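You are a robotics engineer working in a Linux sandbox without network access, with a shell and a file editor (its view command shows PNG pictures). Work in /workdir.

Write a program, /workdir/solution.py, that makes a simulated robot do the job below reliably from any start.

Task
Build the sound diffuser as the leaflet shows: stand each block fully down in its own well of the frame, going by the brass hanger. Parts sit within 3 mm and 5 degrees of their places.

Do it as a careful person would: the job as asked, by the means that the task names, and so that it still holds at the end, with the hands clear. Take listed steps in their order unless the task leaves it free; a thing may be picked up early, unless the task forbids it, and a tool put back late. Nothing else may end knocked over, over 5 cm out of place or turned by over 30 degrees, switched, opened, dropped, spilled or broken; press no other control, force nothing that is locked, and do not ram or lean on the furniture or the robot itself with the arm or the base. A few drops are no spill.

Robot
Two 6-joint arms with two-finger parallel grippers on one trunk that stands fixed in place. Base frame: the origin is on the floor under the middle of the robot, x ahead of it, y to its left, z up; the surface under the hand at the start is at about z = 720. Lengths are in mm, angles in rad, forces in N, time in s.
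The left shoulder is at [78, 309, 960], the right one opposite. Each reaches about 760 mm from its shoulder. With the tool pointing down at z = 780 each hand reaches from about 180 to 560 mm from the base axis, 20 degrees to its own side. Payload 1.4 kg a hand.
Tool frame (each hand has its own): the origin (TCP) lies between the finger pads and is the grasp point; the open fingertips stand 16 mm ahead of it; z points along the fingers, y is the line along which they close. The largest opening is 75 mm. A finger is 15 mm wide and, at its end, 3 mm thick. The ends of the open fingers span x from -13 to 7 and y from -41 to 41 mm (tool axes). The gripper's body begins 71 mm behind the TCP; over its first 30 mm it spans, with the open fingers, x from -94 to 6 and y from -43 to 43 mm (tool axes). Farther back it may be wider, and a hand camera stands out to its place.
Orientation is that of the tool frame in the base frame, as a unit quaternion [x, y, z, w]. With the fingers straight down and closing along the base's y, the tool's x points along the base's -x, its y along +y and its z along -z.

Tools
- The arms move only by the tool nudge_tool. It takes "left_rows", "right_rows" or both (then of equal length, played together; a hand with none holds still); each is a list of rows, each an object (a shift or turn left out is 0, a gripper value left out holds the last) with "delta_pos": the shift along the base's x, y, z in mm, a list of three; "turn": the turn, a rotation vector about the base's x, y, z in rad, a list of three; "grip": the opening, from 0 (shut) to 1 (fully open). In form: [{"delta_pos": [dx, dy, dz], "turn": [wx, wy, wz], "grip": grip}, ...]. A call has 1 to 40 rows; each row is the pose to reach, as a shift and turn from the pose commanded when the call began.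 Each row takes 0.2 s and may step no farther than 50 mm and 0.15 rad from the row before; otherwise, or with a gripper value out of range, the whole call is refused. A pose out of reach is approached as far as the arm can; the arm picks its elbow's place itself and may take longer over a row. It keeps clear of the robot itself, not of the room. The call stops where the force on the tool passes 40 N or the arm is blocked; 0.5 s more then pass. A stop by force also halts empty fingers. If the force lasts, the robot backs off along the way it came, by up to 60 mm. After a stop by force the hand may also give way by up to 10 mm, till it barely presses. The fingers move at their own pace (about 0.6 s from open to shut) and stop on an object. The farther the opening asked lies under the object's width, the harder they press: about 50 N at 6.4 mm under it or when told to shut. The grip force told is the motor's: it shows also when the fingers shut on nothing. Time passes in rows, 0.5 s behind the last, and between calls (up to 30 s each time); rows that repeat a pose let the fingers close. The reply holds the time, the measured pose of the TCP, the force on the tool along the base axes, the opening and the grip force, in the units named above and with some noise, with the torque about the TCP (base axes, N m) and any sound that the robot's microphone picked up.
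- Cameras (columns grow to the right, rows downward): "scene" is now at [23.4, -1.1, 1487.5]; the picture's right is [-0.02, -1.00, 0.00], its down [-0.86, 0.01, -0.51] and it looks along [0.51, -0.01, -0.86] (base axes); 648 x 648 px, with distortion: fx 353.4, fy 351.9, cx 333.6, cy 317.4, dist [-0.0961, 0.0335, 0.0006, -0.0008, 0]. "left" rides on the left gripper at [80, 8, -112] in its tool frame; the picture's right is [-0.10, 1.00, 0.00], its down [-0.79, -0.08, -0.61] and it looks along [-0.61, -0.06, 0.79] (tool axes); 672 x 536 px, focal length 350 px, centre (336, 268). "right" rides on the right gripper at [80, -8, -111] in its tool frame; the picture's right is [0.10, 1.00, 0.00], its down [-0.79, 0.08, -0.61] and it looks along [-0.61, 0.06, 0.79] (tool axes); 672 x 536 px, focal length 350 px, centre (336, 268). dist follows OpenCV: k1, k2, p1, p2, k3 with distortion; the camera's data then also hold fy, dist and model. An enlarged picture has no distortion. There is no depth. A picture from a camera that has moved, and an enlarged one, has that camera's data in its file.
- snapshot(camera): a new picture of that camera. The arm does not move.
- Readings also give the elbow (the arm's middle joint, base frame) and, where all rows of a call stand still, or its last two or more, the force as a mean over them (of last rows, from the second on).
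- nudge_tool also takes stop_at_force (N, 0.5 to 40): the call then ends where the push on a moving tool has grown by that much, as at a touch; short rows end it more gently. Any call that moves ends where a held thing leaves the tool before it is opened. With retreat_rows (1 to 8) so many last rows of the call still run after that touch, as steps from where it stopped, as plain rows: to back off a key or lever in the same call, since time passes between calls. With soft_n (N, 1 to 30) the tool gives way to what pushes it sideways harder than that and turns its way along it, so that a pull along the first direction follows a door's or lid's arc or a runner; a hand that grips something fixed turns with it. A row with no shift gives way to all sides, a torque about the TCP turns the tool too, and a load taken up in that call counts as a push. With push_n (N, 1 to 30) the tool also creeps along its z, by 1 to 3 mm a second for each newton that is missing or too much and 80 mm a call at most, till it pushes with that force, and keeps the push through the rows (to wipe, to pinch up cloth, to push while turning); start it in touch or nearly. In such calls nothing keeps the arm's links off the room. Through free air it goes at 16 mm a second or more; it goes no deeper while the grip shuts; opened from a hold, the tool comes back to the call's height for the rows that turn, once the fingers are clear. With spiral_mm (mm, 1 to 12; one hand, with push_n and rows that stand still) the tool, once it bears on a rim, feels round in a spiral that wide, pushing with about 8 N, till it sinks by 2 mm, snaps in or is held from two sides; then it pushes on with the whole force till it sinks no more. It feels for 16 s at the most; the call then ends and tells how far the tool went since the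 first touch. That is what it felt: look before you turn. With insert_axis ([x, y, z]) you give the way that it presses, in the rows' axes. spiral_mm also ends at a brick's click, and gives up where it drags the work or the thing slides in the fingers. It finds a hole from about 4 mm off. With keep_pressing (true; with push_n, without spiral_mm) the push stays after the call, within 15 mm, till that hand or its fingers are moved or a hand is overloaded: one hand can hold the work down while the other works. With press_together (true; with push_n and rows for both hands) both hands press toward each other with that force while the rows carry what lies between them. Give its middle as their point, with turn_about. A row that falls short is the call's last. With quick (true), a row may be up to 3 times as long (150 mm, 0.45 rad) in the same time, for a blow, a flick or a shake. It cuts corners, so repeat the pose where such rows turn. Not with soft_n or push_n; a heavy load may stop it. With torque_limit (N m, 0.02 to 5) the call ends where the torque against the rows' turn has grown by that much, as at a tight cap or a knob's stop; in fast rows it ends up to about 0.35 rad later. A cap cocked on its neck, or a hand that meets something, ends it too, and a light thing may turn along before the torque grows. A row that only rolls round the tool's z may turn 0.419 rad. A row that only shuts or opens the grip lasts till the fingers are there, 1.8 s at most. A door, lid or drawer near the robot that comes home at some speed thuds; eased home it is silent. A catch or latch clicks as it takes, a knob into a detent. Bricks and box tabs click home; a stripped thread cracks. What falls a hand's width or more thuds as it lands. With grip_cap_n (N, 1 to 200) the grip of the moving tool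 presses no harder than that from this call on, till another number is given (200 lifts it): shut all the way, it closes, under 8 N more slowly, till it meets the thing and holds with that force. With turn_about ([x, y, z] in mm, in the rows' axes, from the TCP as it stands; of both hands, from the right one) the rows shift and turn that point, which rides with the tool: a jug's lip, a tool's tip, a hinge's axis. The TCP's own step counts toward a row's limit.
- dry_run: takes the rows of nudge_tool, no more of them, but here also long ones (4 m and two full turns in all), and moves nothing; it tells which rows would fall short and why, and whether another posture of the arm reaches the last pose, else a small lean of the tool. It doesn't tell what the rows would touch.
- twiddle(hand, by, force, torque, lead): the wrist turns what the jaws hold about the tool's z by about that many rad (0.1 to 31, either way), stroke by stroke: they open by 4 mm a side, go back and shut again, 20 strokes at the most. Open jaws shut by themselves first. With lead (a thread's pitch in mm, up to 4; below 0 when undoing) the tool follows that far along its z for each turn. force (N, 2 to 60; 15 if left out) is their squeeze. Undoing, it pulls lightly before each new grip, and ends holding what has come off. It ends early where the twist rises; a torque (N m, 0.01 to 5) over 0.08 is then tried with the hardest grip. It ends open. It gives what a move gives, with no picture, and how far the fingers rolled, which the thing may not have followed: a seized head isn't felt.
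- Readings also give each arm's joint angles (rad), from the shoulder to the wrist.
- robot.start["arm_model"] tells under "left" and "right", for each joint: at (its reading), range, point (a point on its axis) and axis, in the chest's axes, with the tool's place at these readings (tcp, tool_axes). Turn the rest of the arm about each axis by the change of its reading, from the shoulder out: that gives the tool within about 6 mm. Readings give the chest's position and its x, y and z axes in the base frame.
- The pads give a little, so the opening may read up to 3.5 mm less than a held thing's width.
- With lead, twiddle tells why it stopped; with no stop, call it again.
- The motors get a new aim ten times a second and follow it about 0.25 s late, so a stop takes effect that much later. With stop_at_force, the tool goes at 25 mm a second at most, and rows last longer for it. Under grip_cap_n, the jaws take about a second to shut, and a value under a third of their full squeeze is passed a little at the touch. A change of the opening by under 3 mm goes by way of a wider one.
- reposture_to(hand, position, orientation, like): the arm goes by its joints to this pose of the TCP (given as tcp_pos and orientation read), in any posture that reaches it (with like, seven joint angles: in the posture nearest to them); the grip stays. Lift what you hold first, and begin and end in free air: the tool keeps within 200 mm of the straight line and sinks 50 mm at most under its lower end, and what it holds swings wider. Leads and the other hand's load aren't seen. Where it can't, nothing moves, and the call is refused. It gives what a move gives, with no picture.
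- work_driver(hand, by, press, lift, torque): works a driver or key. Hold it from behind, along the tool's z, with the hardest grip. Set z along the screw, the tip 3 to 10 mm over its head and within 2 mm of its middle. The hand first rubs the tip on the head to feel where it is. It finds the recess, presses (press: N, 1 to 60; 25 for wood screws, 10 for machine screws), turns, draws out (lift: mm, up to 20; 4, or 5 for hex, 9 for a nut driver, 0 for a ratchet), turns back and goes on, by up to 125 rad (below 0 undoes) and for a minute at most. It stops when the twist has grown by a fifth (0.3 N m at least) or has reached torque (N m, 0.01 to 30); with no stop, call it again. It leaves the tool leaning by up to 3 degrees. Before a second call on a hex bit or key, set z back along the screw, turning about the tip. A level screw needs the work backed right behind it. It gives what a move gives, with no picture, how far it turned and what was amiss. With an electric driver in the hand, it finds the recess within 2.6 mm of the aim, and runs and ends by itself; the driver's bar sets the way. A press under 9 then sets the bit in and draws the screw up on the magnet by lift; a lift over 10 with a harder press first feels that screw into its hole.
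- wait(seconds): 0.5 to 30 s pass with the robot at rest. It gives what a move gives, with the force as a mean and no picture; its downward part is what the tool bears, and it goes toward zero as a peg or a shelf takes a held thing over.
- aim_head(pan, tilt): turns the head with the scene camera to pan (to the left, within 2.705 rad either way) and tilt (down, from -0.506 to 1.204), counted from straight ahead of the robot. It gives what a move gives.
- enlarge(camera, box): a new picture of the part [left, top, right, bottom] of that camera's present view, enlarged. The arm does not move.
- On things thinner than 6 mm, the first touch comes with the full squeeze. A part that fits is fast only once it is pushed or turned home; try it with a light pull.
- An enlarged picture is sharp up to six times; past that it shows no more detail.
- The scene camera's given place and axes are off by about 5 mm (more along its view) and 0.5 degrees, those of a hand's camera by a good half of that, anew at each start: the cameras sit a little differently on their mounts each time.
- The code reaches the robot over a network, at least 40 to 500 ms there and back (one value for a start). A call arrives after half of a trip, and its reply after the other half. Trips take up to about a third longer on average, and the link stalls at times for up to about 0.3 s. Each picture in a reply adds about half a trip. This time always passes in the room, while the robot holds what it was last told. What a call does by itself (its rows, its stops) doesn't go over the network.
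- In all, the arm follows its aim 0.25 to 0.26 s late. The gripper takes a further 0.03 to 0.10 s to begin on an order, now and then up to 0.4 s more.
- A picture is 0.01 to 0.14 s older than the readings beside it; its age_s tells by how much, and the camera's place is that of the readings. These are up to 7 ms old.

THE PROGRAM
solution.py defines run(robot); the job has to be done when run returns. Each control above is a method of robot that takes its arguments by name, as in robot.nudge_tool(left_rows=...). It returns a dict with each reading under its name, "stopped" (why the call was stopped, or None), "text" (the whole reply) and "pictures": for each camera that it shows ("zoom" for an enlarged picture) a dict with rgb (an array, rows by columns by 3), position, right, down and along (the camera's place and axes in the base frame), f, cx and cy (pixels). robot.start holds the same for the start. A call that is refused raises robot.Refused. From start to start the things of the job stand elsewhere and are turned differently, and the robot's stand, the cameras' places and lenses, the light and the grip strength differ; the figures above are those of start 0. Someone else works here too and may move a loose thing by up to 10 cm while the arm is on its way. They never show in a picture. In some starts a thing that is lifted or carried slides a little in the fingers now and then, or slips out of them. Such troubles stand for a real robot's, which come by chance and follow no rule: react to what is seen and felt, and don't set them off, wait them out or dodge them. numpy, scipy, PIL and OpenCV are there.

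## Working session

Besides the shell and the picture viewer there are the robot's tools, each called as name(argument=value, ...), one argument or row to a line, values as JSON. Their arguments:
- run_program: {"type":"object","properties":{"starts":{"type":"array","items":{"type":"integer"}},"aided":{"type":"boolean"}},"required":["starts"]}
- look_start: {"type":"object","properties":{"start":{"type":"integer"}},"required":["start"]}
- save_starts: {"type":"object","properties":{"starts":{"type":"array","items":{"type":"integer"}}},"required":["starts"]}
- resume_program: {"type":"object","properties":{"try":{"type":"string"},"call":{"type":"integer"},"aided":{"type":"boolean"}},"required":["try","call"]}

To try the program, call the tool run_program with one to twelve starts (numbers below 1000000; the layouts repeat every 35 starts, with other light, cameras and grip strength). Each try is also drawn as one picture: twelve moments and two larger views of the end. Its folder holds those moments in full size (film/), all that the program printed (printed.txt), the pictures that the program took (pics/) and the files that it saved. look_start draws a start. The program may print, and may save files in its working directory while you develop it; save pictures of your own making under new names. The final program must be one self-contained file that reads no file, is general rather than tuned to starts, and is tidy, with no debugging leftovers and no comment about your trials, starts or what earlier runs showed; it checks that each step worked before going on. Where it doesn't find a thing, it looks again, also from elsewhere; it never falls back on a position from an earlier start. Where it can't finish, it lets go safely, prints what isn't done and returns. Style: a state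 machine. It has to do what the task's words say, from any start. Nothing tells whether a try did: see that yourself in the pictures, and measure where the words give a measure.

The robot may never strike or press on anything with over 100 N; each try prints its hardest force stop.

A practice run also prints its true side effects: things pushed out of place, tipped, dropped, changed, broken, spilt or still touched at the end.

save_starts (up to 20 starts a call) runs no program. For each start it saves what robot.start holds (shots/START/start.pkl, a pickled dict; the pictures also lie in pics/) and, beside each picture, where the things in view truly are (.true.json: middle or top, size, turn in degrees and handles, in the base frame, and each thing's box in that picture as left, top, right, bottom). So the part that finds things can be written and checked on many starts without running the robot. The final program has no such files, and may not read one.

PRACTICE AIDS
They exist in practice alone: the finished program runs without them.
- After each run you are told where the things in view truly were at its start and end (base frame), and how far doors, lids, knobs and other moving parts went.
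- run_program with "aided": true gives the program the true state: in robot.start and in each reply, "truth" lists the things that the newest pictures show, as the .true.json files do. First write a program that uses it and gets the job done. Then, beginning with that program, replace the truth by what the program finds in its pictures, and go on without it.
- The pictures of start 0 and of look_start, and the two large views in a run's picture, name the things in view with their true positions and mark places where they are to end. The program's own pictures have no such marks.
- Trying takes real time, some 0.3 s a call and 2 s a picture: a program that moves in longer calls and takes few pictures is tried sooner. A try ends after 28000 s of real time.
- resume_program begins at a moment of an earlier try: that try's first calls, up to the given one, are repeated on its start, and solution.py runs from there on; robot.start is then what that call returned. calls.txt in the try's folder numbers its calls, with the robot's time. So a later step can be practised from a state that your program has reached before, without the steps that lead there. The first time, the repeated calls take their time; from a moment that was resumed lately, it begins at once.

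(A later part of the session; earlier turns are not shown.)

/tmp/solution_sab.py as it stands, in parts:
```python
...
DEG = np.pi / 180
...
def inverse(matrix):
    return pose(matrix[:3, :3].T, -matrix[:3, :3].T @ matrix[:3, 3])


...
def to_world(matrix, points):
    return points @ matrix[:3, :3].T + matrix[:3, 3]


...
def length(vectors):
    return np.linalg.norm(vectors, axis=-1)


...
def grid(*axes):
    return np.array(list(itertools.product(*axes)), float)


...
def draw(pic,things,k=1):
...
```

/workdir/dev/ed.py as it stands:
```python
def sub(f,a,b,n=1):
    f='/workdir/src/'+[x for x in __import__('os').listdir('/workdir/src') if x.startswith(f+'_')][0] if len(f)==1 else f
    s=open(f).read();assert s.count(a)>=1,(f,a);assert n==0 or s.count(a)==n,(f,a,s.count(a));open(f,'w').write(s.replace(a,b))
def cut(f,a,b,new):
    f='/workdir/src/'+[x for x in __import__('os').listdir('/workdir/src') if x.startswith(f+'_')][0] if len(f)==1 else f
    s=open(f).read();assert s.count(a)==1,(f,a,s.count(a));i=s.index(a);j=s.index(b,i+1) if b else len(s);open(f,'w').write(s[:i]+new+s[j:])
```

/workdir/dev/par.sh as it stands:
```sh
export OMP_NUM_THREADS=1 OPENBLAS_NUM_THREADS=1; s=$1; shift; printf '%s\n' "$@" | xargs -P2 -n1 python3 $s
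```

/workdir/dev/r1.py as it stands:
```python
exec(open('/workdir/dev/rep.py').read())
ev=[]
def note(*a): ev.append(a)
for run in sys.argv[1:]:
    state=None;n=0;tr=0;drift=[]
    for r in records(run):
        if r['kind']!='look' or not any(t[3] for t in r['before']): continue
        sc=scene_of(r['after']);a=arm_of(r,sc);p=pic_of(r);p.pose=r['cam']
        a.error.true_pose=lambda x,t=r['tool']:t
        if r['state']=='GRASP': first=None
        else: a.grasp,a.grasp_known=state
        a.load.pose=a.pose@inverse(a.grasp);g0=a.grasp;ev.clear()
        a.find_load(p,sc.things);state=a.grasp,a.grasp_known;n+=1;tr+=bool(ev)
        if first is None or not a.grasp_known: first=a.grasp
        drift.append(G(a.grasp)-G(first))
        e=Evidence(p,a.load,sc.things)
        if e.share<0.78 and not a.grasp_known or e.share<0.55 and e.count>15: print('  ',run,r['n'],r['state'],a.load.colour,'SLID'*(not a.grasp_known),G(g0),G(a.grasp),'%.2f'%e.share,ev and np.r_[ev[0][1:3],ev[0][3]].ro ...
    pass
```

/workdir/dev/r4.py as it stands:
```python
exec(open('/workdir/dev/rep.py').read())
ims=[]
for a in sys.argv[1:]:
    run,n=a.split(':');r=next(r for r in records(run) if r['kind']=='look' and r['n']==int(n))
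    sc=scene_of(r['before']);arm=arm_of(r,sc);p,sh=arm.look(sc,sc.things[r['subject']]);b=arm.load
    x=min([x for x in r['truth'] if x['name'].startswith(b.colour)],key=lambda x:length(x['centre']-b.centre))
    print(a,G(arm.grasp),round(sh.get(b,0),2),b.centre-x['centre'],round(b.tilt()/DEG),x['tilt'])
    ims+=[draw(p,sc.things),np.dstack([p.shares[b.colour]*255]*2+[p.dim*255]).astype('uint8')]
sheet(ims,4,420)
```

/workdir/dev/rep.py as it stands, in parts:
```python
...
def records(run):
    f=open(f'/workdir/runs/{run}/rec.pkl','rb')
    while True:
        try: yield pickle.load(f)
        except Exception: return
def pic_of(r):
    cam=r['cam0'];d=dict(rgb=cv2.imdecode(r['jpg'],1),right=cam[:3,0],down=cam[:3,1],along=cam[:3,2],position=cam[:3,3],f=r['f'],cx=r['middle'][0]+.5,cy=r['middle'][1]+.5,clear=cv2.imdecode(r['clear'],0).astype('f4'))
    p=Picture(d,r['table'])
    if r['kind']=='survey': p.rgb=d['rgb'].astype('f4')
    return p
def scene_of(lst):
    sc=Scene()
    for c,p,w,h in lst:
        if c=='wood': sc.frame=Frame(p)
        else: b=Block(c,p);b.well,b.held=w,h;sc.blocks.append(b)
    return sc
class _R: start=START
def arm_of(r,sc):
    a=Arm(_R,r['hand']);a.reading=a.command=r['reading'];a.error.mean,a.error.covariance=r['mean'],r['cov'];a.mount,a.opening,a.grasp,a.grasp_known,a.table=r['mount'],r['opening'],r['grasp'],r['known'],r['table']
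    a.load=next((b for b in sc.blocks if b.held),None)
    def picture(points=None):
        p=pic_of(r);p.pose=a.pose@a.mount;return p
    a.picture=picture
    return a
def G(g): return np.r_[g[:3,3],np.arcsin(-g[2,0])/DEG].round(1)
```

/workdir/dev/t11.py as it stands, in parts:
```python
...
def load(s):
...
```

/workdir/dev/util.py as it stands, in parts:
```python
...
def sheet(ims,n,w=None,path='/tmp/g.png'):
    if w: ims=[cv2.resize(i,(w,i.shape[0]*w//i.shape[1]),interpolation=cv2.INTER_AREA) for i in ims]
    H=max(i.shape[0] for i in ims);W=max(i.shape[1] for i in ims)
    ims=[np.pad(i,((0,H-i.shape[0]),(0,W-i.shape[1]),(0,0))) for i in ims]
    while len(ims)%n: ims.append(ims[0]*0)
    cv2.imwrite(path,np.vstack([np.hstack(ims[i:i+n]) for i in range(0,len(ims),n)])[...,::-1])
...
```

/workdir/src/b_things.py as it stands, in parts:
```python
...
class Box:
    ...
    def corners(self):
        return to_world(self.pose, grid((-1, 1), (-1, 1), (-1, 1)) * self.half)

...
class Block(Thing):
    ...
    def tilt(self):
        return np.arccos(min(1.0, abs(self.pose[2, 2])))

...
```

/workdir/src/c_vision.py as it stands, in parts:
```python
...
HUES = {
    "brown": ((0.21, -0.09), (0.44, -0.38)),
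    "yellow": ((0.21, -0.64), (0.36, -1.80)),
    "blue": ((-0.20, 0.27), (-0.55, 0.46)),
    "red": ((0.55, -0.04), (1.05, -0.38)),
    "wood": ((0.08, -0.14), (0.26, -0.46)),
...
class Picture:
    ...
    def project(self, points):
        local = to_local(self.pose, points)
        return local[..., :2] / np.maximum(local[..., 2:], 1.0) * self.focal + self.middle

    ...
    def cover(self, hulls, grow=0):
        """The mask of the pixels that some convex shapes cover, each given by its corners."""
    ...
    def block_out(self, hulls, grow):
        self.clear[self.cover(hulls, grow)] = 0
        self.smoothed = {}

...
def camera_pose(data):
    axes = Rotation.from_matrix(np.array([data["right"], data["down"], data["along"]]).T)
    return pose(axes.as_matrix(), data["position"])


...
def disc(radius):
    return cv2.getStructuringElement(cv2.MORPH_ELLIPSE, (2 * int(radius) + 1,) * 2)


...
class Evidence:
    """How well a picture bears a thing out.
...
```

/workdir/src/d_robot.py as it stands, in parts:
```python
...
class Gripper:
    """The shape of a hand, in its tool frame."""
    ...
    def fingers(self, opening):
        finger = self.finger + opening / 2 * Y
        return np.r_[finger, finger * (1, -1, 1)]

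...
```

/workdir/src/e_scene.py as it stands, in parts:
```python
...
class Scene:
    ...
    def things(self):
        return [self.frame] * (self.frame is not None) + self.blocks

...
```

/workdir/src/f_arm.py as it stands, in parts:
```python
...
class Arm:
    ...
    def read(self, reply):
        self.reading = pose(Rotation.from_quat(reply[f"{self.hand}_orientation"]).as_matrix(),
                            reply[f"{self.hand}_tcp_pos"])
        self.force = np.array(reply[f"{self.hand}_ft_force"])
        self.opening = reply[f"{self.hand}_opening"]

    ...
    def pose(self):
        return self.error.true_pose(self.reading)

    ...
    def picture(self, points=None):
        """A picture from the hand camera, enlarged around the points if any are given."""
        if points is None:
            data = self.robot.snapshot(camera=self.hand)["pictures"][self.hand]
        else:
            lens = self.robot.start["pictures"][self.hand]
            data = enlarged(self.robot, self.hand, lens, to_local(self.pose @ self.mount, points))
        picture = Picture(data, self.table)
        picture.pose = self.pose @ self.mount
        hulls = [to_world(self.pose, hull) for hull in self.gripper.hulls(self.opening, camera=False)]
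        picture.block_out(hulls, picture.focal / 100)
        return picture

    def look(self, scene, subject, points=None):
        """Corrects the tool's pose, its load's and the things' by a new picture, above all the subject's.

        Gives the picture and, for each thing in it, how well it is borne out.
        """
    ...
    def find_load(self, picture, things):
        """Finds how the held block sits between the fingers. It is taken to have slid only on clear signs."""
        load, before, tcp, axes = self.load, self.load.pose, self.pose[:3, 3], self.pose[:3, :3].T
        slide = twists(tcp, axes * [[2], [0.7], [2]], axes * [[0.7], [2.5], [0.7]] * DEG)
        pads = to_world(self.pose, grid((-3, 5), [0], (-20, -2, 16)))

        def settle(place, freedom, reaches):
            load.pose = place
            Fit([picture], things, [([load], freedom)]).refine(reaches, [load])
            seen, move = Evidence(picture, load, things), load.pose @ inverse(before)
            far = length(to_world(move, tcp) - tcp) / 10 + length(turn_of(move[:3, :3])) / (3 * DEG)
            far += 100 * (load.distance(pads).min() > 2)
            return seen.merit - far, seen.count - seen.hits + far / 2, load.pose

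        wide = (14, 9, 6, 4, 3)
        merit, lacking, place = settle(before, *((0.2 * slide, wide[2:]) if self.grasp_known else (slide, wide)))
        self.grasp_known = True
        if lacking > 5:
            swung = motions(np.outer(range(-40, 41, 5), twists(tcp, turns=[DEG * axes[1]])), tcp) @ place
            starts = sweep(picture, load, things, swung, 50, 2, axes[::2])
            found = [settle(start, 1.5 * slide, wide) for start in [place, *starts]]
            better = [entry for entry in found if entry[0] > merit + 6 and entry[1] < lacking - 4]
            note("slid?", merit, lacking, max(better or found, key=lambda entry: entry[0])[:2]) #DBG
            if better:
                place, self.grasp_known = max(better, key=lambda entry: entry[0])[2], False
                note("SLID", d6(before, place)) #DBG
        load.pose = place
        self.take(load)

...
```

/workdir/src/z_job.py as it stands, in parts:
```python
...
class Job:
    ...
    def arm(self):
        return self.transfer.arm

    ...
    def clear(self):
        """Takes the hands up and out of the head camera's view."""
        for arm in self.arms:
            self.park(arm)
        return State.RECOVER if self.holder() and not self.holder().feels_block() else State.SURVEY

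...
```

```bash
cd /workdir && cat > dev/c1.py <<'EOF'
exec(open('/workdir/dev/rep.py').read())
import collections
for run in sys.argv[1:]:
    acc=collections.defaultdict(list)
    for r in records(run):
        if r['kind']!='look' or not any(t[3] for t in r['before']) or r['state']=='INSERT': continue
        sc=scene_of(r['after']);p=pic_of(r);p.pose=r['cam'];b=next(b for b in sc.blocks if b.held)
        m=cv2.erode(p.cover([b.corners()]).astype('uint8')*(p.clear>.99),disc(8))>0
        if m.sum()<200: continue
        bad=m&(p.shares[b.colour]<.3)
        acc[b.colour].append([r['n']]+[p.shares[k][m].mean() for k in HUES]+list(np.percentile(p.chroma[bad if bad.any() else m],[10,90],axis=0).T.ravel()))
    for c,v in acc.items():
        v=np.array(v);k=list(HUES).index(c)+1
        for w in v[v[:,k].argsort()[:2]]:
          if w[k]<.8: print(run,c,len(v),int(w[0]),{h:round(x,2) for h,x in zip(HUES,w[1:8].tolist()) if x>.04},w[8:])
EOF
bash dev/par.sh dev/c1.py $(ls runs | grep -E '^01[125]') | sort -k2,2
```

```text
011_start0 blue 6 91 {'blue': 0.66, 'red': 0.33} [ 0.73  0.8  -0.2  -0.13]
012_start12 blue 19 220 {'yellow': 0.06, 'blue': 0.73, 'grey': 0.18} [-0.08  0.3  -1.09  0.19]
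012_start17 blue 5 128 {'blue': 0.16, 'red': 0.84} [ 0.74  0.81 -0.19 -0.11]
012_start19 blue 6 68 {'blue': 0.25, 'red': 0.75} [ 0.75  0.83 -0.24 -0.15]
012_start8 blue 7 173 {'blue': 0.79, 'grey': 0.21} [-0.06 -0.02  0.09  0.13]
012_start8 blue 7 174 {'blue': 0.79, 'grey': 0.21} [-0.06 -0.02  0.09  0.13]
015_start35 blue 12 100 {'blue': 0.67, 'red': 0.32} [ 0.74  0.82 -0.2  -0.12]
015_start38 blue 6 117 {'blue': 0.66, 'red': 0.12, 'grey': 0.17} [-0.02  0.84 -0.25  0.1 ]
015_start43 blue 8 84 {'blue': 0.78, 'grey': 0.22} [-0.07 -0.02  0.11  0.17]
015_start52 blue 6 91 {'blue': 0.15, 'red': 0.84} [ 0.74  0.78 -0.17 -0.13]
011_start13 brown 4 17 {'brown': 0.73, 'wood': 0.17, 'cloth': 0.1} [ 0.27  0.45 -0.57 -0.37]
011_start13 brown 4 7 {'brown': 0.62, 'wood': 0.07, 'cloth': 0.11, 'grey': 0.2} [-0.02  0.42 -0.58  0.08]
011_start14 brown 4 20 {'brown': 0.78, 'wood': 0.06, 'grey': 0.17} [-0.03  0.12 -0.02  0.12]
011_start2 brown 4 7 {'brown': 0.75, 'wood': 0.08, 'cloth': 0.17} [ 0.41  0.52 -0.6  -0.5 ]
012_start10 brown 7 11 {'brown': 0.78, 'wood': 0.09, 'cloth': 0.13} [ 0.27  0.48 -0.58 -0.33]
012_start10 brown 7 30 {'brown': 0.78, 'wood': 0.05, 'cloth': 0.16} [ 0.34  0.5  -0.62 -0.46]
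012_start12 brown 4 7 {'brown': 0.67, 'grey': 0.31} [-0.05  0.1   0.04  0.14]
012_start13 brown 5 20 {'brown': 0.77, 'wood': 0.18, 'cloth': 0.05} [ 0.24  0.42 -0.56 -0.32]
012_start13 brown 5 7 {'brown': 0.6, 'wood': 0.15, 'cloth': 0.06, 'grey': 0.2} [-0.02  0.39 -0.53  0.07]
012_start15 brown 7 11 {'brown': 0.76, 'wood': 0.21} [ 0.27  0.4  -0.53 -0.33]
012_start15 brown 7 19 {'brown': 0.49, 'wood': 0.13, 'grey': 0.38} [-0.04  0.3  -0.4   0.1 ]
012_start19 brown 4 19 {'brown': 0.77, 'wood': 0.12, 'grey': 0.09} [ 0.04  0.39 -0.52  0.01]
012_start5 brown 4 19 {'brown': 0.8, 'wood': 0.13, 'cloth': 0.08} [ 0.36  0.43 -0.54 -0.49]
012_start6 brown 8 11 {'brown': 0.75, 'wood': 0.11, 'grey': 0.14} [ 0.02  0.11 -0.07  0.03]
012_start6 brown 8 7 {'brown': 0.77, 'wood': 0.14, 'grey': 0.07} [ 0.04  0.11 -0.09  0.02]
015_start35 brown 14 56 {'brown': 0.61, 'wood': 0.06, 'cloth': 0.33} [ 0.42  0.52 -0.66 -0.51]
015_start35 brown 14 60 {'brown': 0.65, 'wood': 0.06, 'cloth': 0.29} [ 0.41  0.51 -0.64 -0.51]
015_start36 brown 10 36 {'brown': 0.79, 'wood': 0.09, 'cloth': 0.11} [ 0.31  0.47 -0.59 -0.4 ]
015_start39 brown 6 19 {'brown': 0.53, 'wood': 0.15, 'grey': 0.31} [-0.01  0.31 -0.41  0.07]
015_start39 brown 6 29 {'brown': 0.6, 'wood': 0.11, 'grey': 0.29} [ 0.05  0.11 -0.02  0.05]
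015_start43 brown 5 23 {'brown': 0.79, 'wood': 0.2} [ 0.31  0.38 -0.53 -0.41]
015_start46 brown 8 14 {'brown': 0.72, 'wood': 0.18, 'cloth': 0.1} [ 0.16  0.42 -0.55 -0.19]
011_start7 red 9 64 {'brown': 0.06, 'yellow': 0.19, 'red': 0.72} [ 0.2   0.35 -1.17 -0.05]
011_start4 yellow 6 52 {'yellow': 0.2, 'blue': 0.66, 'wood': 0.13} [-0.31  0.22 -0.42  0.33]
011_start7 yellow 9 69 {'yellow': 0.77, 'blue': 0.14, 'grey': 0.06} [-0.17 -0.07  0.12  0.19]
012_start10 yellow 14 77 {'yellow': 0.52, 'wood': 0.48} [ 0.18  0.21 -0.52 -0.43]
012_start11 yellow 9 65 {'yellow': 0.68, 'wood': 0.11, 'grey': 0.2} [ 0.01  0.17 -0.28  0.  ]
012_start11 yellow 9 66 {'yellow': 0.74, 'wood': 0.26} [ 0.2   0.24 -0.52 -0.39]
012_start12 yellow 36 100 {'yellow': 0.72, 'blue': 0.21, 'grey': 0.05} [-0.29  0.    0.08  0.34]
012_start12 yellow 36 96 {'yellow': 0.38, 'blue': 0.59} [-0.33 -0.15  0.22  0.36]
012_start19 yellow 7 58 {'brown': 0.08, 'yellow': 0.25, 'blue': 0.47, 'wood': 0.07, 'cloth': 0.09, 'grey': 0.05} [-0.29  0.24 -0.49  0.3 ]
015_start38 yellow 13 80 {'yellow': 0.77, 'wood': 0.23} [ 0.14  0.21 -0.44 -0.19]
015_start44 yellow 16 135 {'yellow': 0.69, 'wood': 0.31} [ 0.2   0.23 -0.51 -0.42]
015_start46 yellow 12 103 {'yellow': 0.33, 'blue': 0.38, 'wood': 0.06, 'cloth': 0.15, 'grey': 0.07} [-0.39  0.54 -1.04  0.35]
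015_start52 yellow 13 71 {'yellow': 0.7, 'wood': 0.3} [ 0.17  0.21 -0.51 -0.34]
015_start52 yellow 13 72 {'yellow': 0.44, 'wood': 0.56} [ 0.18  0.23 -0.51 -0.38]
```

```bash
cd /workdir && (bash dev/par.sh dev/r1.py $(ls runs | grep -E '^01[125]') | sort > /tmp/r1_before.txt) ; python3 - <<'EOF'
exec(open('dev/ed.py').read())
sub('f','''        picture.block_out(hulls, picture.focal / 100)
        return picture
''','''        picture.block_out(hulls, picture.focal / 100)
        if self.load and self.load.colour == "yellow":
            # Between the fingers, its sheen may make it as pale as wood.
            jaws = picture.cover([to_world(self.pose, self.gripper.fingers(self.opening))])
            picture.shares["yellow"] += picture.shares["wood"] * jaws
        return picture
''')
s=open('dev/rep.py').read()
s=s.replace("    return p\ndef scene_of","""    if r['kind']=='look' and any(t[3] and t[0]=='yellow' for t in r['before']):
        p.pose=r['mount'];p.shares['yellow']+=p.shares['wood']*p.cover([Gripper(1).fingers(r['opening'])]);p.pose=camera_pose(d)
    return p
def scene_of""")
open('dev/rep.py','w').write(s)
EOF
python3 dev/r4.py 015_start52:71 015_start52:74 011_start3:61 015_start44:144 012_start10:77 015_start44:135; cat /tmp/r1_before.txt
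```

```text
015_start52:71 [-7.6 -0.1  9.4 55.5] 1.0 [-8.76 -2.97 -0.34] 2 1
015_start52:74 [-12.4   0.2  14.7  60.7] 0.97 [-7.95 -4.6  -2.77] 20 10
011_start3:61 [ 3.   0.4 30.5  7.8] 0.97 [ 8.92 -0.78 -1.02] 13 14
015_start44:144 [ 2.2 -0.5 13.4 75.2] 0.88 [-2.46  6.48 -3.99] 15 175
012_start10:77 [ -0.    0.1  26.3 -44.6] 0.82 [ 3.2  -2.86  1.42] 54 54
015_start44:135 [-6.5  0.3 -1.3 55.7] 0.96 [ 1.99  4.38 -2.13] 3 179
   011_start2 58 INSERT yellow SLID [-1.3 -0.1 13.2 26.7] [ 1.7 -0.2 12.  21.3] 0.70 [26. 10. 35.  5.]
   011_start3 61 CARRY yellow SLID [ 0.3  0.  11.4 20.6] [ 2.8  0.3 32.4  7.2] 0.67 [-5. 31. 35. 13.]
   012_start11 65 GRASP yellow  [-0.2 -0.   8.9 49.5] [-0.7  0.6  9.5 49.1] 0.47 [ 4. 14.  1. 16.]
   012_start11 66 CARRY yellow SLID [-0.7  0.6  9.5 49.1] [-7.4  1.3 -2.3 64.4] 0.47 [-8. 20.  5. 10.]
   012_start11 67 CARRY yellow  [-7.4  1.3 -2.3 64.4] [-6.2  0.7 -2.  65. ] 0.49 [ 7.  9. 31.  9.]
   012_start11 70 CARRY yellow  [-6.1  0.7 -2.1 65. ] [-6.1  0.7 -2.  65. ] 0.49 [ 7.  9. 19. 23.]
   012_start11 72 INSERT yellow  [-6.1  0.7 -2.  65. ] [-6.1  0.6 -2.3 65.2] 0.49 [ 7.  9. 26.  9.]
   012_start11 73 CARRY yellow  [-6.1  0.6 -2.3 65.2] [-6.   0.6 -2.  65.1] 0.49 [ 7.  9. 17. 25.]
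   012_start12 7 GRASP brown  [ 0.7 -0.  11.2 20.1] [ 0.4 -0.1 10.7 19.1] 0.47 [23. 10. 22. 10.]
   012_start14 113 INSERT yellow SLID [ 0.3  0.2 -0.9 59.6] [-0.3  0.2  0.5 59.2] 0.75 [-8.  8.  7.  0.]
   012_start15 19 GRASP brown  [ 1.3 -0.  10.7 15. ] [ 0.7 -0.2 11.  14.3] 0.45 [22. 10. 22. 10.]
   012_start6 88 INSERT yellow  [-0.5 -0.5  6.1 44. ] [-0.5 -0.5  6.3 44.1] 0.47 [17. 17. 17. 18.]
   012_start6 96 INSERT yellow  [-0.5 -0.5  7.5 44.6] [-0.5 -0.5  7.6 44.6] 0.49 [18. 17. 17. 18.]
   012_start8 173 CARRY blue SLID [ 0.5 -0.  20.8 19.8] [-0.5 -0.1 20.9 20.8] 0.73 [37. 10. 57.  0.]
   015_start39 19 GRASP brown  [ 1.5 -0.  15.  20.1] [ 1.1 -0.  14.9 19. ] 0.53 [25.  9. 26.  9.]
   015_start44 144 CARRY yellow SLID [ 2.1  0.1  7.  60.9] [-4.3  0.2 13.7 74.2] 0.73 [-8. 19. 28. 12.]
   015_start52 71 CARRY yellow SLID [-7.8  0.   9.4 55.3] [-1.4 -0.2  6.9 41.4] 0.75 [14.  8. 32.  3.]
   015_start52 74 INSERT yellow SLID [-1.3 -0.2  7.  41.3] [-12.5   0.2  14.8  60.7] 0.71 [-6. 22. 24.  4.]
```

```bash
cd /workdir && bash dev/par.sh dev/r1.py $(ls runs | grep -E '^01[125]') | sort | grep yellow
```

```text
   012_start11 65 GRASP yellow  [-0.2 -0.   8.9 49.5] [-0.2  0.7  9.  49.5] 0.47 [ 4. 14.  7. 13.]
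   012_start11 73 CARRY yellow  [-5.3  0.4 -2.4 65.3] [-5.3  0.4 -2.1 65.2] 0.53 [ 6.  9. 19. 20.]
```

```bash
cd /workdir && python3 dev/r4.py 012_start11:65 012_start11:73 012_start15:19 012_start8:173
```

```text
012_start11:65 [-0.6  0.6  8.9 49.5] 0.45 [-1.36 -0.26  8.88] 88 9
012_start11:73 [-36.4   0.6   2.1  53.6] 0.41 [ 5.39 23.58  3.39] 2 87
012_start15:19 [ 0.7 -0.2 11.  14.3] 0.45 [-0.25 -5.34 -1.53] 1 0
012_start8:173 [-0.5 -0.1 20.9 20.8] 0.73 [-0.84  0.63  0.17] 1 1
```

View /tmp/g.png

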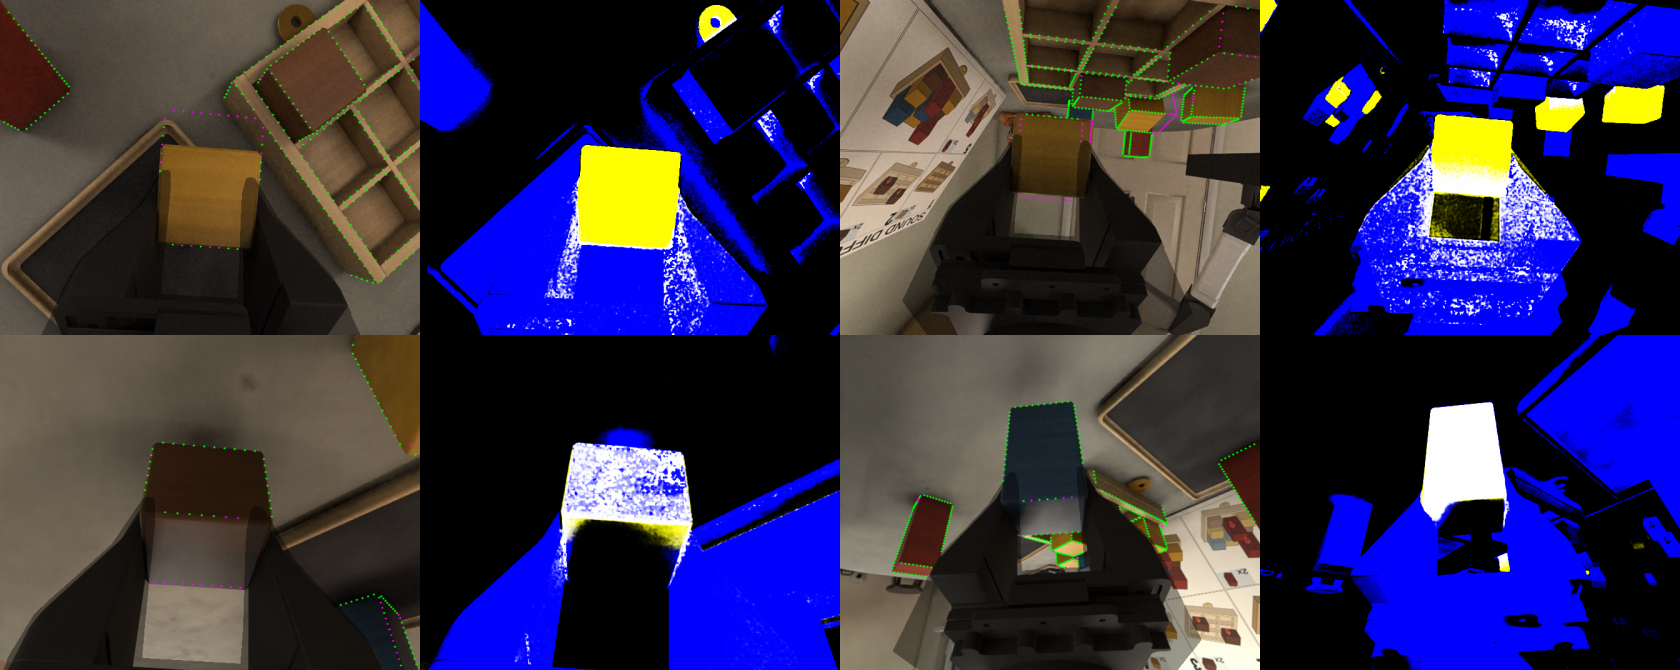

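```bash
cd /workdir && cat > dev/r1.py <<'EOF'
exec(open('/workdir/dev/rep.py').read())
import os
ev=[]
def note(*a): ev.append(a)
DIM=float(os.environ.get('DIM',0))
for run in sys.argv[1:]:
    state=None;errs=[];sh=[];slid=0
    for r in records(run):
        if r['kind']!='look' or not any(t[3] for t in r['before']): continue
        sc=scene_of(r['after']);a=arm_of(r,sc);p=pic_of(r);p.pose=r['mount']
        p.dim=np.maximum(p.dim,np.float32(DIM)*p.cover([Gripper(1).fingers(r['opening'])]));p.pose=r['cam']
        a.error.true_pose=lambda x,t=r['tool']:t
        if r['state']!='GRASP': a.grasp,a.grasp_known=state
        a.load.pose=a.pose@inverse(a.grasp);g0=a.grasp;ev.clear()
        a.find_load(p,sc.things);state=a.grasp,a.grasp_known;b=a.load
        e=Evidence(p,a.load,sc.things);slid+=not a.grasp_known
        xs=[x for x in r['truth'] or [] if x['name'].startswith(b.colour)]
        if not xs: continue
        x=min(xs,key=lambda x:length(x['centre']-b.centre))
        if length(x['centre']-b.centre)>40: continue
        d=b.tilt()/DEG-min(x['tilt'],180-x['tilt']);errs.append(d);sh.append(e.share if e.count>15 else 1)
        if abs(d)>4 or e.share<0.5 and e.count>15: print('  ',run,r['n'],r['state'],a.load.colour,'SLID'*(not a.grasp_known),G(g0),G(a.grasp),'%.2f'%e.share,'tilt err %.0f'%d)
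    if errs: print('SUM',run,len(errs),'%.2f %.2f'%(np.mean(np.abs(errs)),np.mean(sh)),slid)
EOF
for d in 0 0.45; do DIM=$d bash dev/par.sh dev/r1.py $(ls runs | grep -E '^01[125]' | grep -v 012_start11) | sort > /tmp/r1_$d.txt; echo DIM $d; grep -v SUM /tmp/r1_$d.txt | cut -c1-130; awk '/SUM/{n+=$3;e+=$3*$4;s+=$3*$5;k+=$6}END{print n,e/n,s/n,k}' /tmp/r1_$d.txt; done
```

```text
DIM 0
   011_start13 36 INSERT yellow  [ 0.5 -0.2 10.  33.2] [ 0.7 -0.1 10.7 33.5] 0.82 tilt err 11
   011_start7 153 INSERT red SLID [-1.  -0.1 27.1 50.6] [-6.4 -0.1 26.6 60.1] 1.00 tilt err 8
   011_start9 133 CARRY yellow SLID [-9.  -0.1  8.5 54.3] [-8.  -0.3 12.6 43.2] 0.93 tilt err 9
   011_start9 134 INSERT yellow  [-8.  -0.3 12.6 43.2] [-7.1 -0.1 12.1 44.2] 0.93 tilt err 10
   011_start9 135 INSERT yellow  [-7.1 -0.1 12.1 44.2] [-6.9 -0.1 12.2 44.2] 0.91 tilt err 10
   011_start9 136 INSERT yellow  [-6.9 -0.1 12.2 44.2] [-7.  -0.1 12.1 44.2] 0.89 tilt err 9
   011_start9 137 INSERT yellow  [-7.  -0.1 12.1 44.2] [-7.  -0.1 12.2 44.3] 0.93 tilt err 9
   011_start9 138 INSERT yellow  [-7.  -0.1 12.2 44.3] [-7.  -0.1 12.1 44.3] 0.98 tilt err 9
   011_start9 139 INSERT yellow  [-7.  -0.1 12.1 44.3] [-6.9 -0.1 12.2 44.3] 0.91 tilt err 10
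   011_start9 140 INSERT yellow  [-6.9 -0.1 12.2 44.3] [-6.8 -0.1 12.2 44.2] 0.95 tilt err 9
   011_start9 141 INSERT yellow  [-6.8 -0.1 12.2 44.2] [-6.8 -0.  12.1 44.2] 0.92 tilt err 9
   011_start9 142 INSERT yellow  [-6.8 -0.  12.1 44.2] [-6.9 -0.  12.1 44.2] 0.92 tilt err 9
   011_start9 143 INSERT yellow  [-6.9 -0.  12.1 44.2] [-7.  -0.  12.  44.3] 0.93 tilt err 10
   011_start9 144 INSERT yellow  [-7.  -0.  12.  44.3] [-6.9 -0.  12.1 44.3] 1.00 tilt err 9
   011_start9 145 INSERT yellow  [-6.9 -0.  12.1 44.3] [-6.9 -0.  12.1 44.3] 0.82 tilt err 9
   011_start9 146 INSERT yellow  [-6.9 -0.  12.1 44.3] [-6.9 -0.  12.1 44.3] 0.83 tilt err 9
   011_start9 147 INSERT yellow  [-6.9 -0.  12.1 44.3] [-7.  -0.  12.  44.3] 0.98 tilt err 9
   011_start9 148 INSERT yellow  [-7.  -0.  12.  44.3] [-6.8 -0.  12.1 44.3] 0.94 tilt err 9
   011_start9 149 INSERT yellow  [-6.8 -0.  12.1 44.3] [-6.9 -0.  12.  44.3] 0.93 tilt err 9
   011_start9 150 INSERT yellow  [-6.9 -0.  12.  44.3] [-6.9 -0.  12.  44.3] 0.83 tilt err 9
   011_start9 151 INSERT yellow  [-6.9 -0.  12.  44.3] [-7.  -0.  12.1 44.4] 0.90 tilt err 9
   012_start12 7 GRASP brown  [ 0.7 -0.  11.2 20.1] [ 0.4 -0.1 10.7 19.1] 0.47 tilt err 1
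   012_start15 19 GRASP brown  [ 1.3 -0.  10.7 15. ] [ 0.7 -0.2 11.  14.3] 0.45 tilt err 1
   012_start6 175 GRASP red SLID [  0.2   0.   28.6 -44.8] [  4.6  -0.3  35.4 -22.7] 0.98 tilt err -23
   012_start6 176 CARRY red  [  4.6  -0.3  35.4 -22.7] [  5.3  -0.7  32.  -23.3] 0.94 tilt err -22
   012_start6 99 CARRY yellow  [-4.4 -0.  12.1 46. ] [-4.3 -0.1 12.1 46. ] 1.00 tilt err -4
   012_start8 120 CARRY yellow  [-6.4 -0.1  8.4 55.7] [-6.6 -0.   8.3 55.6] 1.00 tilt err 5
   012_start8 122 INSERT yellow  [-6.6 -0.   8.3 55.6] [-6.7 -0.   8.2 55.6] 1.00 tilt err 4
   012_start8 125 CARRY yellow  [-7.9  0.6 14.7 45.3] [-7.4  0.2 15.  44.7] 0.98 tilt err -4
   012_start8 126 INSERT yellow  [-7.4  0.2 15.  44.7] [-7.5  0.2 14.9 44.7] 0.99 tilt err -5
   012_start8 129 INSERT yellow  [-7.4  0.2 14.8 44.8] [-7.4  0.2 14.8 44.9] 0.95 tilt err -5
   012_start8 202 CARRY red SLID [ 0.6  0.3 41.3 45.6] [ 0.4  0.1 42.6 41.7] 0.99 tilt err -5
   015_start35 51 CARRY brown SLID [-0.1  0.  11.7 70.3] [-4.   0.2 15.  72.8] 0.87 tilt err 6
   015_start38 123 GRASP blue SLID [-5.7 -0.  31.  54.9] [-15.   -0.2  30.5  47.4] 0.93 tilt err -7
   015_start38 124 CARRY blue  [-15.   -0.2  30.5  47.4] [-15.3  -0.2  30.7  47.3] 0.93 tilt err -7
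   015_start38 125 INSERT blue  [-15.3  -0.2  30.7  47.3] [-15.4  -0.2  30.6  47.2] 0.92 tilt err -7
   015_start38 126 INSERT blue  [-15.4  -0.2  30.6  47.2] [-15.4  -0.2  30.7  47.3] 1.00 tilt err -7
   015_start38 127 INSERT blue  [-15.4  -0.2  30.7  47.3] [-15.4  -0.2  30.7  47.3] 0.95 tilt err -7
   015_start38 128 INSERT blue  [-15.4  -0.2  30.7  47.3] [-15.4  -0.2  30.7  47.4] 1.00 tilt err -7
   015_start38 129 INSERT blue  [-15.4  -0.2  30.7  47.4] [-15.4  -0.2  30.6  47.4] 0.95 tilt err -6
   015_start38 130 INSERT blue  [-15.4  -0.2  30.6  47.4] [-15.4  -0.2  30.7  47.4] 0.86 tilt err -5
   015_start39 100 INSERT yellow  [-2.9 -0.5  5.9 40.7] [-2.8 -0.5  5.9 40.7] 1.00 tilt err -12
   015_start39 101 INSERT yellow  [-2.8 -0.5  5.9 40.7] [-2.8 -0.4  5.9 40.7] 1.00 tilt err -12
   015_start39 95 INSERT yellow SLID [-8.2  0.1  7.1 54. ] [-2.7 -0.5  6.1 40.1] 1.00 tilt err 13
   015_start39 96 CARRY yellow  [-2.7 -0.5  6.1 40.1] [-3.1 -0.5  5.8 40.8] 0.97 tilt err -12
   015_start39 97 INSERT yellow  [-3.1 -0.5  5.8 40.8] [-3.  -0.5  5.9 40.7] 0.97 tilt err -13
   015_start39 98 INSERT yellow  [-3.  -0.5  5.9 40.7] [-2.9 -0.5  5.9 40.7] 0.92 tilt err -14
   015_start39 99 INSERT yellow  [-2.9 -0.5  5.9 40.7] [-2.9 -0.5  5.9 40.7] 1.00 tilt err -13
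   015_start43 83 CARRY blue SLID [-0.8  0.1 19.  14.6] [-4.8  0.3 19.4 19. ] 0.80 tilt err 5
   015_start44 144 CARRY yellow SLID [ 3.1  0.1  6.4 59.6] [ 2.2 -0.6 13.4 75.3] 0.88 tilt err 10
   015_start52 74 INSERT yellow SLID [-7.1 -0.1  9.4 55.5] [-12.4   0.2  14.7  60.4] 0.97 tilt err 9
2639 0.805692 0.978158 84
DIM 0.45
   011_start13 36 INSERT yellow  [ 0.5 -0.2 10.  33.2] [ 0.7 -0.1 10.7 33.5] 0.82 tilt err 11
   011_start7 153 INSERT red SLID [-1.  -0.1 27.1 50.6] [-6.4 -0.  26.6 60.1] 1.00 tilt err 8
   011_start9 133 CARRY yellow SLID [-9.  -0.1  8.5 54.3] [-8.  -0.3 12.6 43.2] 0.93 tilt err 9
   011_start9 134 INSERT yellow  [-8.  -0.3 12.6 43.2] [-7.1 -0.1 12.2 44.2] 0.93 tilt err 10
   011_start9 135 INSERT yellow  [-7.1 -0.1 12.2 44.2] [-7.  -0.1 12.2 44.2] 0.94 tilt err 10
   011_start9 136 INSERT yellow  [-7.  -0.1 12.2 44.2] [-7.  -0.1 12.1 44.2] 0.89 tilt err 9
   011_start9 137 INSERT yellow  [-7.  -0.1 12.1 44.2] [-7.  -0.1 12.2 44.3] 0.93 tilt err 9
   011_start9 138 INSERT yellow  [-7.  -0.1 12.2 44.3] [-7.1 -0.1 12.1 44.3] 0.98 tilt err 9
   011_start9 139 INSERT yellow  [-7.1 -0.1 12.1 44.3] [-6.9 -0.1 12.2 44.2] 0.91 tilt err 10
   011_start9 140 INSERT yellow  [-6.9 -0.1 12.2 44.2] [-6.8 -0.1 12.2 44.2] 0.95 tilt err 9
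   011_start9 141 INSERT yellow  [-6.8 -0.1 12.2 44.2] [-6.8 -0.  12.1 44.2] 0.92 tilt err 9
   011_start9 142 INSERT yellow  [-6.8 -0.  12.1 44.2] [-6.9 -0.  12.1 44.2] 0.92 tilt err 9
   011_start9 143 INSERT yellow  [-6.9 -0.  12.1 44.2] [-7.  -0.  12.  44.3] 0.95 tilt err 10
   011_start9 144 INSERT yellow  [-7.  -0.  12.  44.3] [-6.9 -0.  12.1 44.2] 1.00 tilt err 9
   011_start9 145 INSERT yellow  [-6.9 -0.  12.1 44.2] [-6.9 -0.  12.1 44.2] 0.82 tilt err 9
   011_start9 146 INSERT yellow  [-6.9 -0.  12.1 44.2] [-6.9 -0.  12.1 44.2] 0.83 tilt err 9
   011_start9 147 INSERT yellow  [-6.9 -0.  12.1 44.2] [-7.  -0.  12.  44.3] 0.98 tilt err 9
   011_start9 148 INSERT yellow  [-7.  -0.  12.  44.3] [-6.8 -0.  12.1 44.3] 0.95 tilt err 9
   011_start9 149 INSERT yellow  [-6.8 -0.  12.1 44.3] [-6.9 -0.  12.  44.3] 0.93 tilt err 9
   011_start9 150 INSERT yellow  [-6.9 -0.  12.  44.3] [-6.9 -0.  12.  44.3] 0.83 tilt err 9
   011_start9 151 INSERT yellow  [-6.9 -0.  12.  44.3] [-7.  -0.  12.1 44.4] 0.90 tilt err 9
   012_start6 175 GRASP red SLID [  0.2   0.   28.6 -44.8] [  4.6  -0.3  35.4 -22.7] 0.98 tilt err -23
   012_start6 176 CARRY red  [  4.6  -0.3  35.4 -22.7] [  5.3  -0.7  32.  -23.3] 0.94 tilt err -22
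   012_start6 99 CARRY yellow  [-4.4 -0.  12.1 46.1] [-4.3 -0.1 12.1 46. ] 1.00 tilt err -4
   012_start8 120 CARRY yellow  [-6.4 -0.1  8.4 55.7] [-6.6 -0.   8.3 55.6] 1.00 tilt err 5
   012_start8 122 INSERT yellow  [-6.6 -0.   8.3 55.6] [-6.7 -0.   8.2 55.6] 1.00 tilt err 4
   012_start8 125 CARRY yellow  [-7.9  0.6 14.7 45.3] [-7.4  0.2 15.  44.7] 0.98 tilt err -4
   012_start8 126 INSERT yellow  [-7.4  0.2 15.  44.7] [-7.5  0.2 14.9 44.7] 0.99 tilt err -5
   012_start8 129 INSERT yellow  [-7.4  0.2 14.8 44.8] [-7.4  0.2 14.8 44.9] 0.95 tilt err -5
   012_start8 202 CARRY red SLID [ 0.6  0.3 41.3 45.6] [ 0.4  0.1 42.6 41.7] 0.99 tilt err -5
   015_start35 51 CARRY brown SLID [-0.1  0.  11.7 70.3] [-4.   0.2 15.  72.8] 0.87 tilt err 6
   015_start38 123 GRASP blue SLID [-5.7 -0.  31.  54.9] [-15.   -0.2  30.5  47.4] 0.93 tilt err -7
   015_start38 124 CARRY blue  [-15.   -0.2  30.5  47.4] [-15.3  -0.2  30.7  47.3] 0.93 tilt err -7
   015_start38 125 INSERT blue  [-15.3  -0.2  30.7  47.3] [-15.4  -0.2  30.6  47.2] 0.92 tilt err -7
   015_start38 126 INSERT blue  [-15.4  -0.2  30.6  47.2] [-15.4  -0.2  30.7  47.3] 1.00 tilt err -7
   015_start38 127 INSERT blue  [-15.4  -0.2  30.7  47.3] [-15.4  -0.2  30.7  47.3] 0.95 tilt err -7
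   015_start38 128 INSERT blue  [-15.4  -0.2  30.7  47.3] [-15.4  -0.2  30.7  47.4] 1.00 tilt err -7
   015_start38 129 INSERT blue  [-15.4  -0.2  30.7  47.4] [-15.4  -0.2  30.6  47.4] 0.97 tilt err -6
   015_start38 130 INSERT blue  [-15.4  -0.2  30.6  47.4] [-15.4  -0.2  30.7  47.4] 0.88 tilt err -5
   015_start39 100 INSERT yellow  [-2.9 -0.5  5.9 40.7] [-2.8 -0.5  5.9 40.7] 1.00 tilt err -12
   015_start39 101 INSERT yellow  [-2.8 -0.5  5.9 40.7] [-2.8 -0.4  5.9 40.7] 1.00 tilt err -12
   015_start39 95 INSERT yellow SLID [-8.2  0.1  7.1 54. ] [-2.7 -0.5  6.1 40.1] 1.00 tilt err 13
   015_start39 96 CARRY yellow  [-2.7 -0.5  6.1 40.1] [-3.1 -0.5  5.8 40.8] 0.97 tilt err -12
   015_start39 97 INSERT yellow  [-3.1 -0.5  5.8 40.8] [-3.  -0.5  5.9 40.7] 0.97 tilt err -13
   015_start39 98 INSERT yellow  [-3.  -0.5  5.9 40.7] [-2.9 -0.5  5.9 40.7] 0.92 tilt err -14
   015_start39 99 INSERT yellow  [-2.9 -0.5  5.9 40.7] [-2.9 -0.5  5.9 40.7] 1.00 tilt err -13
   015_start44 144 CARRY yellow SLID [ 3.1  0.1  6.4 59.6] [ 2.2 -0.6 13.4 75.3] 0.88 tilt err 10
   015_start52 74 INSERT yellow SLID [-7.1 -0.1  9.4 55.5] [-12.4   0.2  14.7  60.3] 0.97 tilt err 9
2639 0.804142 0.978765 79
```

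```bash
cd /workdir && python3 - <<'EOF'
exec(open('dev/ed.py').read())
sub('f','''        if self.load and self.load.colour == "yellow":
            # Between the fingers, its sheen may make it as pale as wood.
            jaws = picture.cover([to_world(self.pose, self.gripper.fingers(self.opening))])
            picture.shares["yellow"] += picture.shares["wood"] * jaws
''','')
sub('f','''        pads = to_world(self.pose, grid((-3, 5), [0], (-20, -2, 16)))
''','''        pads = to_world(self.pose, grid((-3, 5), [0], (-20, -2, 16)))
        # The fingers cannot hide what is between them. A sheen may make yellow as pale as wood there.
        picture.clear[:], picture.smoothed = 1, {}
        jaws = picture.cover([to_world(self.pose, self.gripper.fingers(self.opening))])
        picture.shares["yellow"] += picture.shares["wood"] * (1 - picture.dim) * jaws
''')
s=open('dev/rep.py').read()
i=s.index("    if r['kind']=='look' and any(");j=s.index("    return p\ndef scene_of")
open('dev/rep.py','w').write(s[:i]+s[j:])
EOF
cat > dev/r1.sh <<'EOF'
bash dev/par.sh dev/r1.py $(ls runs | grep -E "${1:-^01[125]}" | grep -v 012_start11) | sort > /tmp/r1.txt; grep -v SUM /tmp/r1.txt | cut -c1-130 | awk '{k=$1 $4; if(c[k]++<3)print}' | head -${2:-40}; grep -vc SUM /tmp/r1.txt; awk '/SUM/{n+=$3;e+=$3*$4;s+=$3*$5;k+=$6}END{print n,e/n,s/n,k}' /tmp/r1.txt
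EOF
time bash dev/r1.sh
```

```text
   011_start9 64 CARRY yellow  [ 0.5 -0.  10.  38.3] [ 0.8 -0.  11.1 38.4] 0.97 tilt err -6
   012_start12 100 GRASP yellow  [ 8.6 -0.  21.6 25.1] [ 7.1 -0.3 20.5 23.7] 0.85 tilt err -15
   012_start15 19 GRASP brown  [ 1.3 -0.  10.7 15. ] [ 1.  -0.1 10.4 14.5] 0.49 tilt err 1
   012_start17 84 INSERT brown  [-19.2  -0.3   6.   47.6] [-19.1  -0.3   6.   47.6] 0.99 tilt err 4
   012_start19 120 INSERT red SLID [  0.   -0.4  44.5 -46.3] [  0.3  -0.3  41.3 -26.9] 0.97 tilt err -13
   012_start19 121 INSERT red  [  0.3  -0.3  41.3 -26.9] [  0.1  -0.2  42.1 -26.9] 0.98 tilt err 10
   012_start19 122 INSERT red  [  0.1  -0.2  42.1 -26.9] [  0.2  -0.2  42.  -26.9] 0.98 tilt err 18
   012_start6 175 GRASP red SLID [  0.2   0.   28.6 -44.8] [  5.2   0.4  33.2 -23.1] 0.95 tilt err -22
   012_start6 176 CARRY red  [  5.2   0.4  33.2 -23.1] [  5.4   0.4  30.6 -23.4] 0.94 tilt err -22
   012_start8 120 CARRY yellow  [-6.3 -0.2  8.4 55.5] [-6.4 -0.2  8.3 55.5] 0.98 tilt err 5
   012_start8 122 INSERT yellow  [-6.4 -0.2  8.3 55.5] [-6.5 -0.2  8.2 55.5] 0.99 tilt err 4
   015_start35 51 CARRY brown SLID [-0.1  0.  11.7 70.3] [-0.4  0.3  9.2 47.7] 0.96 tilt err -17
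   015_start35 52 CARRY brown  [-0.4  0.3  9.2 47.7] [-0.1  0.2  9.2 48. ] 0.96 tilt err -10
   015_start38 123 GRASP blue SLID [-5.7 -0.  31.  54.9] [-15.4  -0.3  29.6  49.1] 0.91 tilt err -5
   015_start38 124 CARRY blue  [-15.4  -0.3  29.6  49.1] [-15.5  -0.4  29.7  49.1] 0.94 tilt err -5
   015_start38 125 INSERT blue  [-15.5  -0.4  29.7  49.1] [-15.6  -0.4  29.6  49. ] 0.88 tilt err -5
   015_start44 144 CARRY yellow SLID [ 2.1  0.2  7.1 61.1] [ 7.8 -0.3  4.  43.7] 0.92 tilt err 11
   015_start52 165 CARRY red SLID [  8.3  -0.1  29.5 -38.8] [ 12.5  -0.2  37.7 -21.8] 0.92 tilt err 16
   015_start52 166 CARRY red  [ 12.5  -0.2  37.7 -21.8] [ 12.5  -0.3  37.6 -21.7] 0.92 tilt err 20
   015_start52 167 INSERT red  [ 12.5  -0.3  37.6 -21.7] [ 12.5  -0.3  37.5 -21.8] 0.94 tilt err 19
   015_start52 74 INSERT yellow SLID [-6.9 -0.   9.2 55.1] [-6.4 -0.  13.3 45.4] 0.91 tilt err -6
46
2639 0.783251 0.96651 109
real	8m12.144s
user	15m26.893s
sys	0m8.198s
```

```bash
cd /workdir && cat > dev/r4.py <<'EOF'
exec(open('/workdir/dev/rep.py').read())
ims=[]
for a in sys.argv[1:]:
    run,n=a.split(':');r=next(r for r in records(run) if r['kind']=='look' and r['n']==int(n))
    sc=scene_of(r['before']);arm=arm_of(r,sc);g0=arm.grasp;p,sh=arm.look(sc,sc.things[r['subject']]);b=arm.load
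    x=min([x for x in r['truth'] if x['name'].startswith(b.colour)],key=lambda x:length(x['centre']-b.centre))
    print(a,G(g0),G(arm.grasp),round(sh.get(b,0),2),b.centre-x['centre'],round(b.tilt()/DEG),x['tilt'],'f',round(p.focal))
    k=3;im=draw(p,[b],k);px=p.project(b.corners())*k;c=(px.min(0)+px.max(0))/2;h=int((px.max(0)-px.min(0)).max()*.6)
    ims+=[cv2.getRectSubPix(im,(2*h,2*h),tuple(c))]
sheet(ims,3,500)
EOF
python3 dev/r4.py 015_start35:51 015_start44:144 015_start52:74 015_start38:123 012_start8:120 012_start12:100
```

```text
015_start35:51 [-0.1  0.  11.7 70.3] [-0.4  0.3  9.2 47.8] 0.96 [-4.56  2.53  4.5 ] 1 162 f 350
015_start44:144 [ 2.1  0.1  7.  60.9] [ 7.6 -0.3  3.9 43.4] 0.93 [-3.    6.28  2.47] 16 175 f 350
015_start52:74 [-1.3 -0.2  7.  41.3] [-6.  -0.1 13.5 45. ] 0.93 [-9.64 -4.37  1.44] 4 10 f 364
015_start38:123 [-5.7 -0.  31.  54.9] [-15.5  -0.3  29.5  49.4] 0.9 [13.93  1.04  4.61] 85 90 f 477
012_start8:120 [-3.7  0.2  7.1 42.8] [-3.6  0.1  6.9 42.9] 0.95 [-15.05   7.04 -28.26] 2 9 f 350
012_start12:100 [ 8.6 -0.  21.6 25.1] [ 8.7  0.3 21.1  7.4] 0.92 [6.83 0.66 0.05] 22 21 f 509
```

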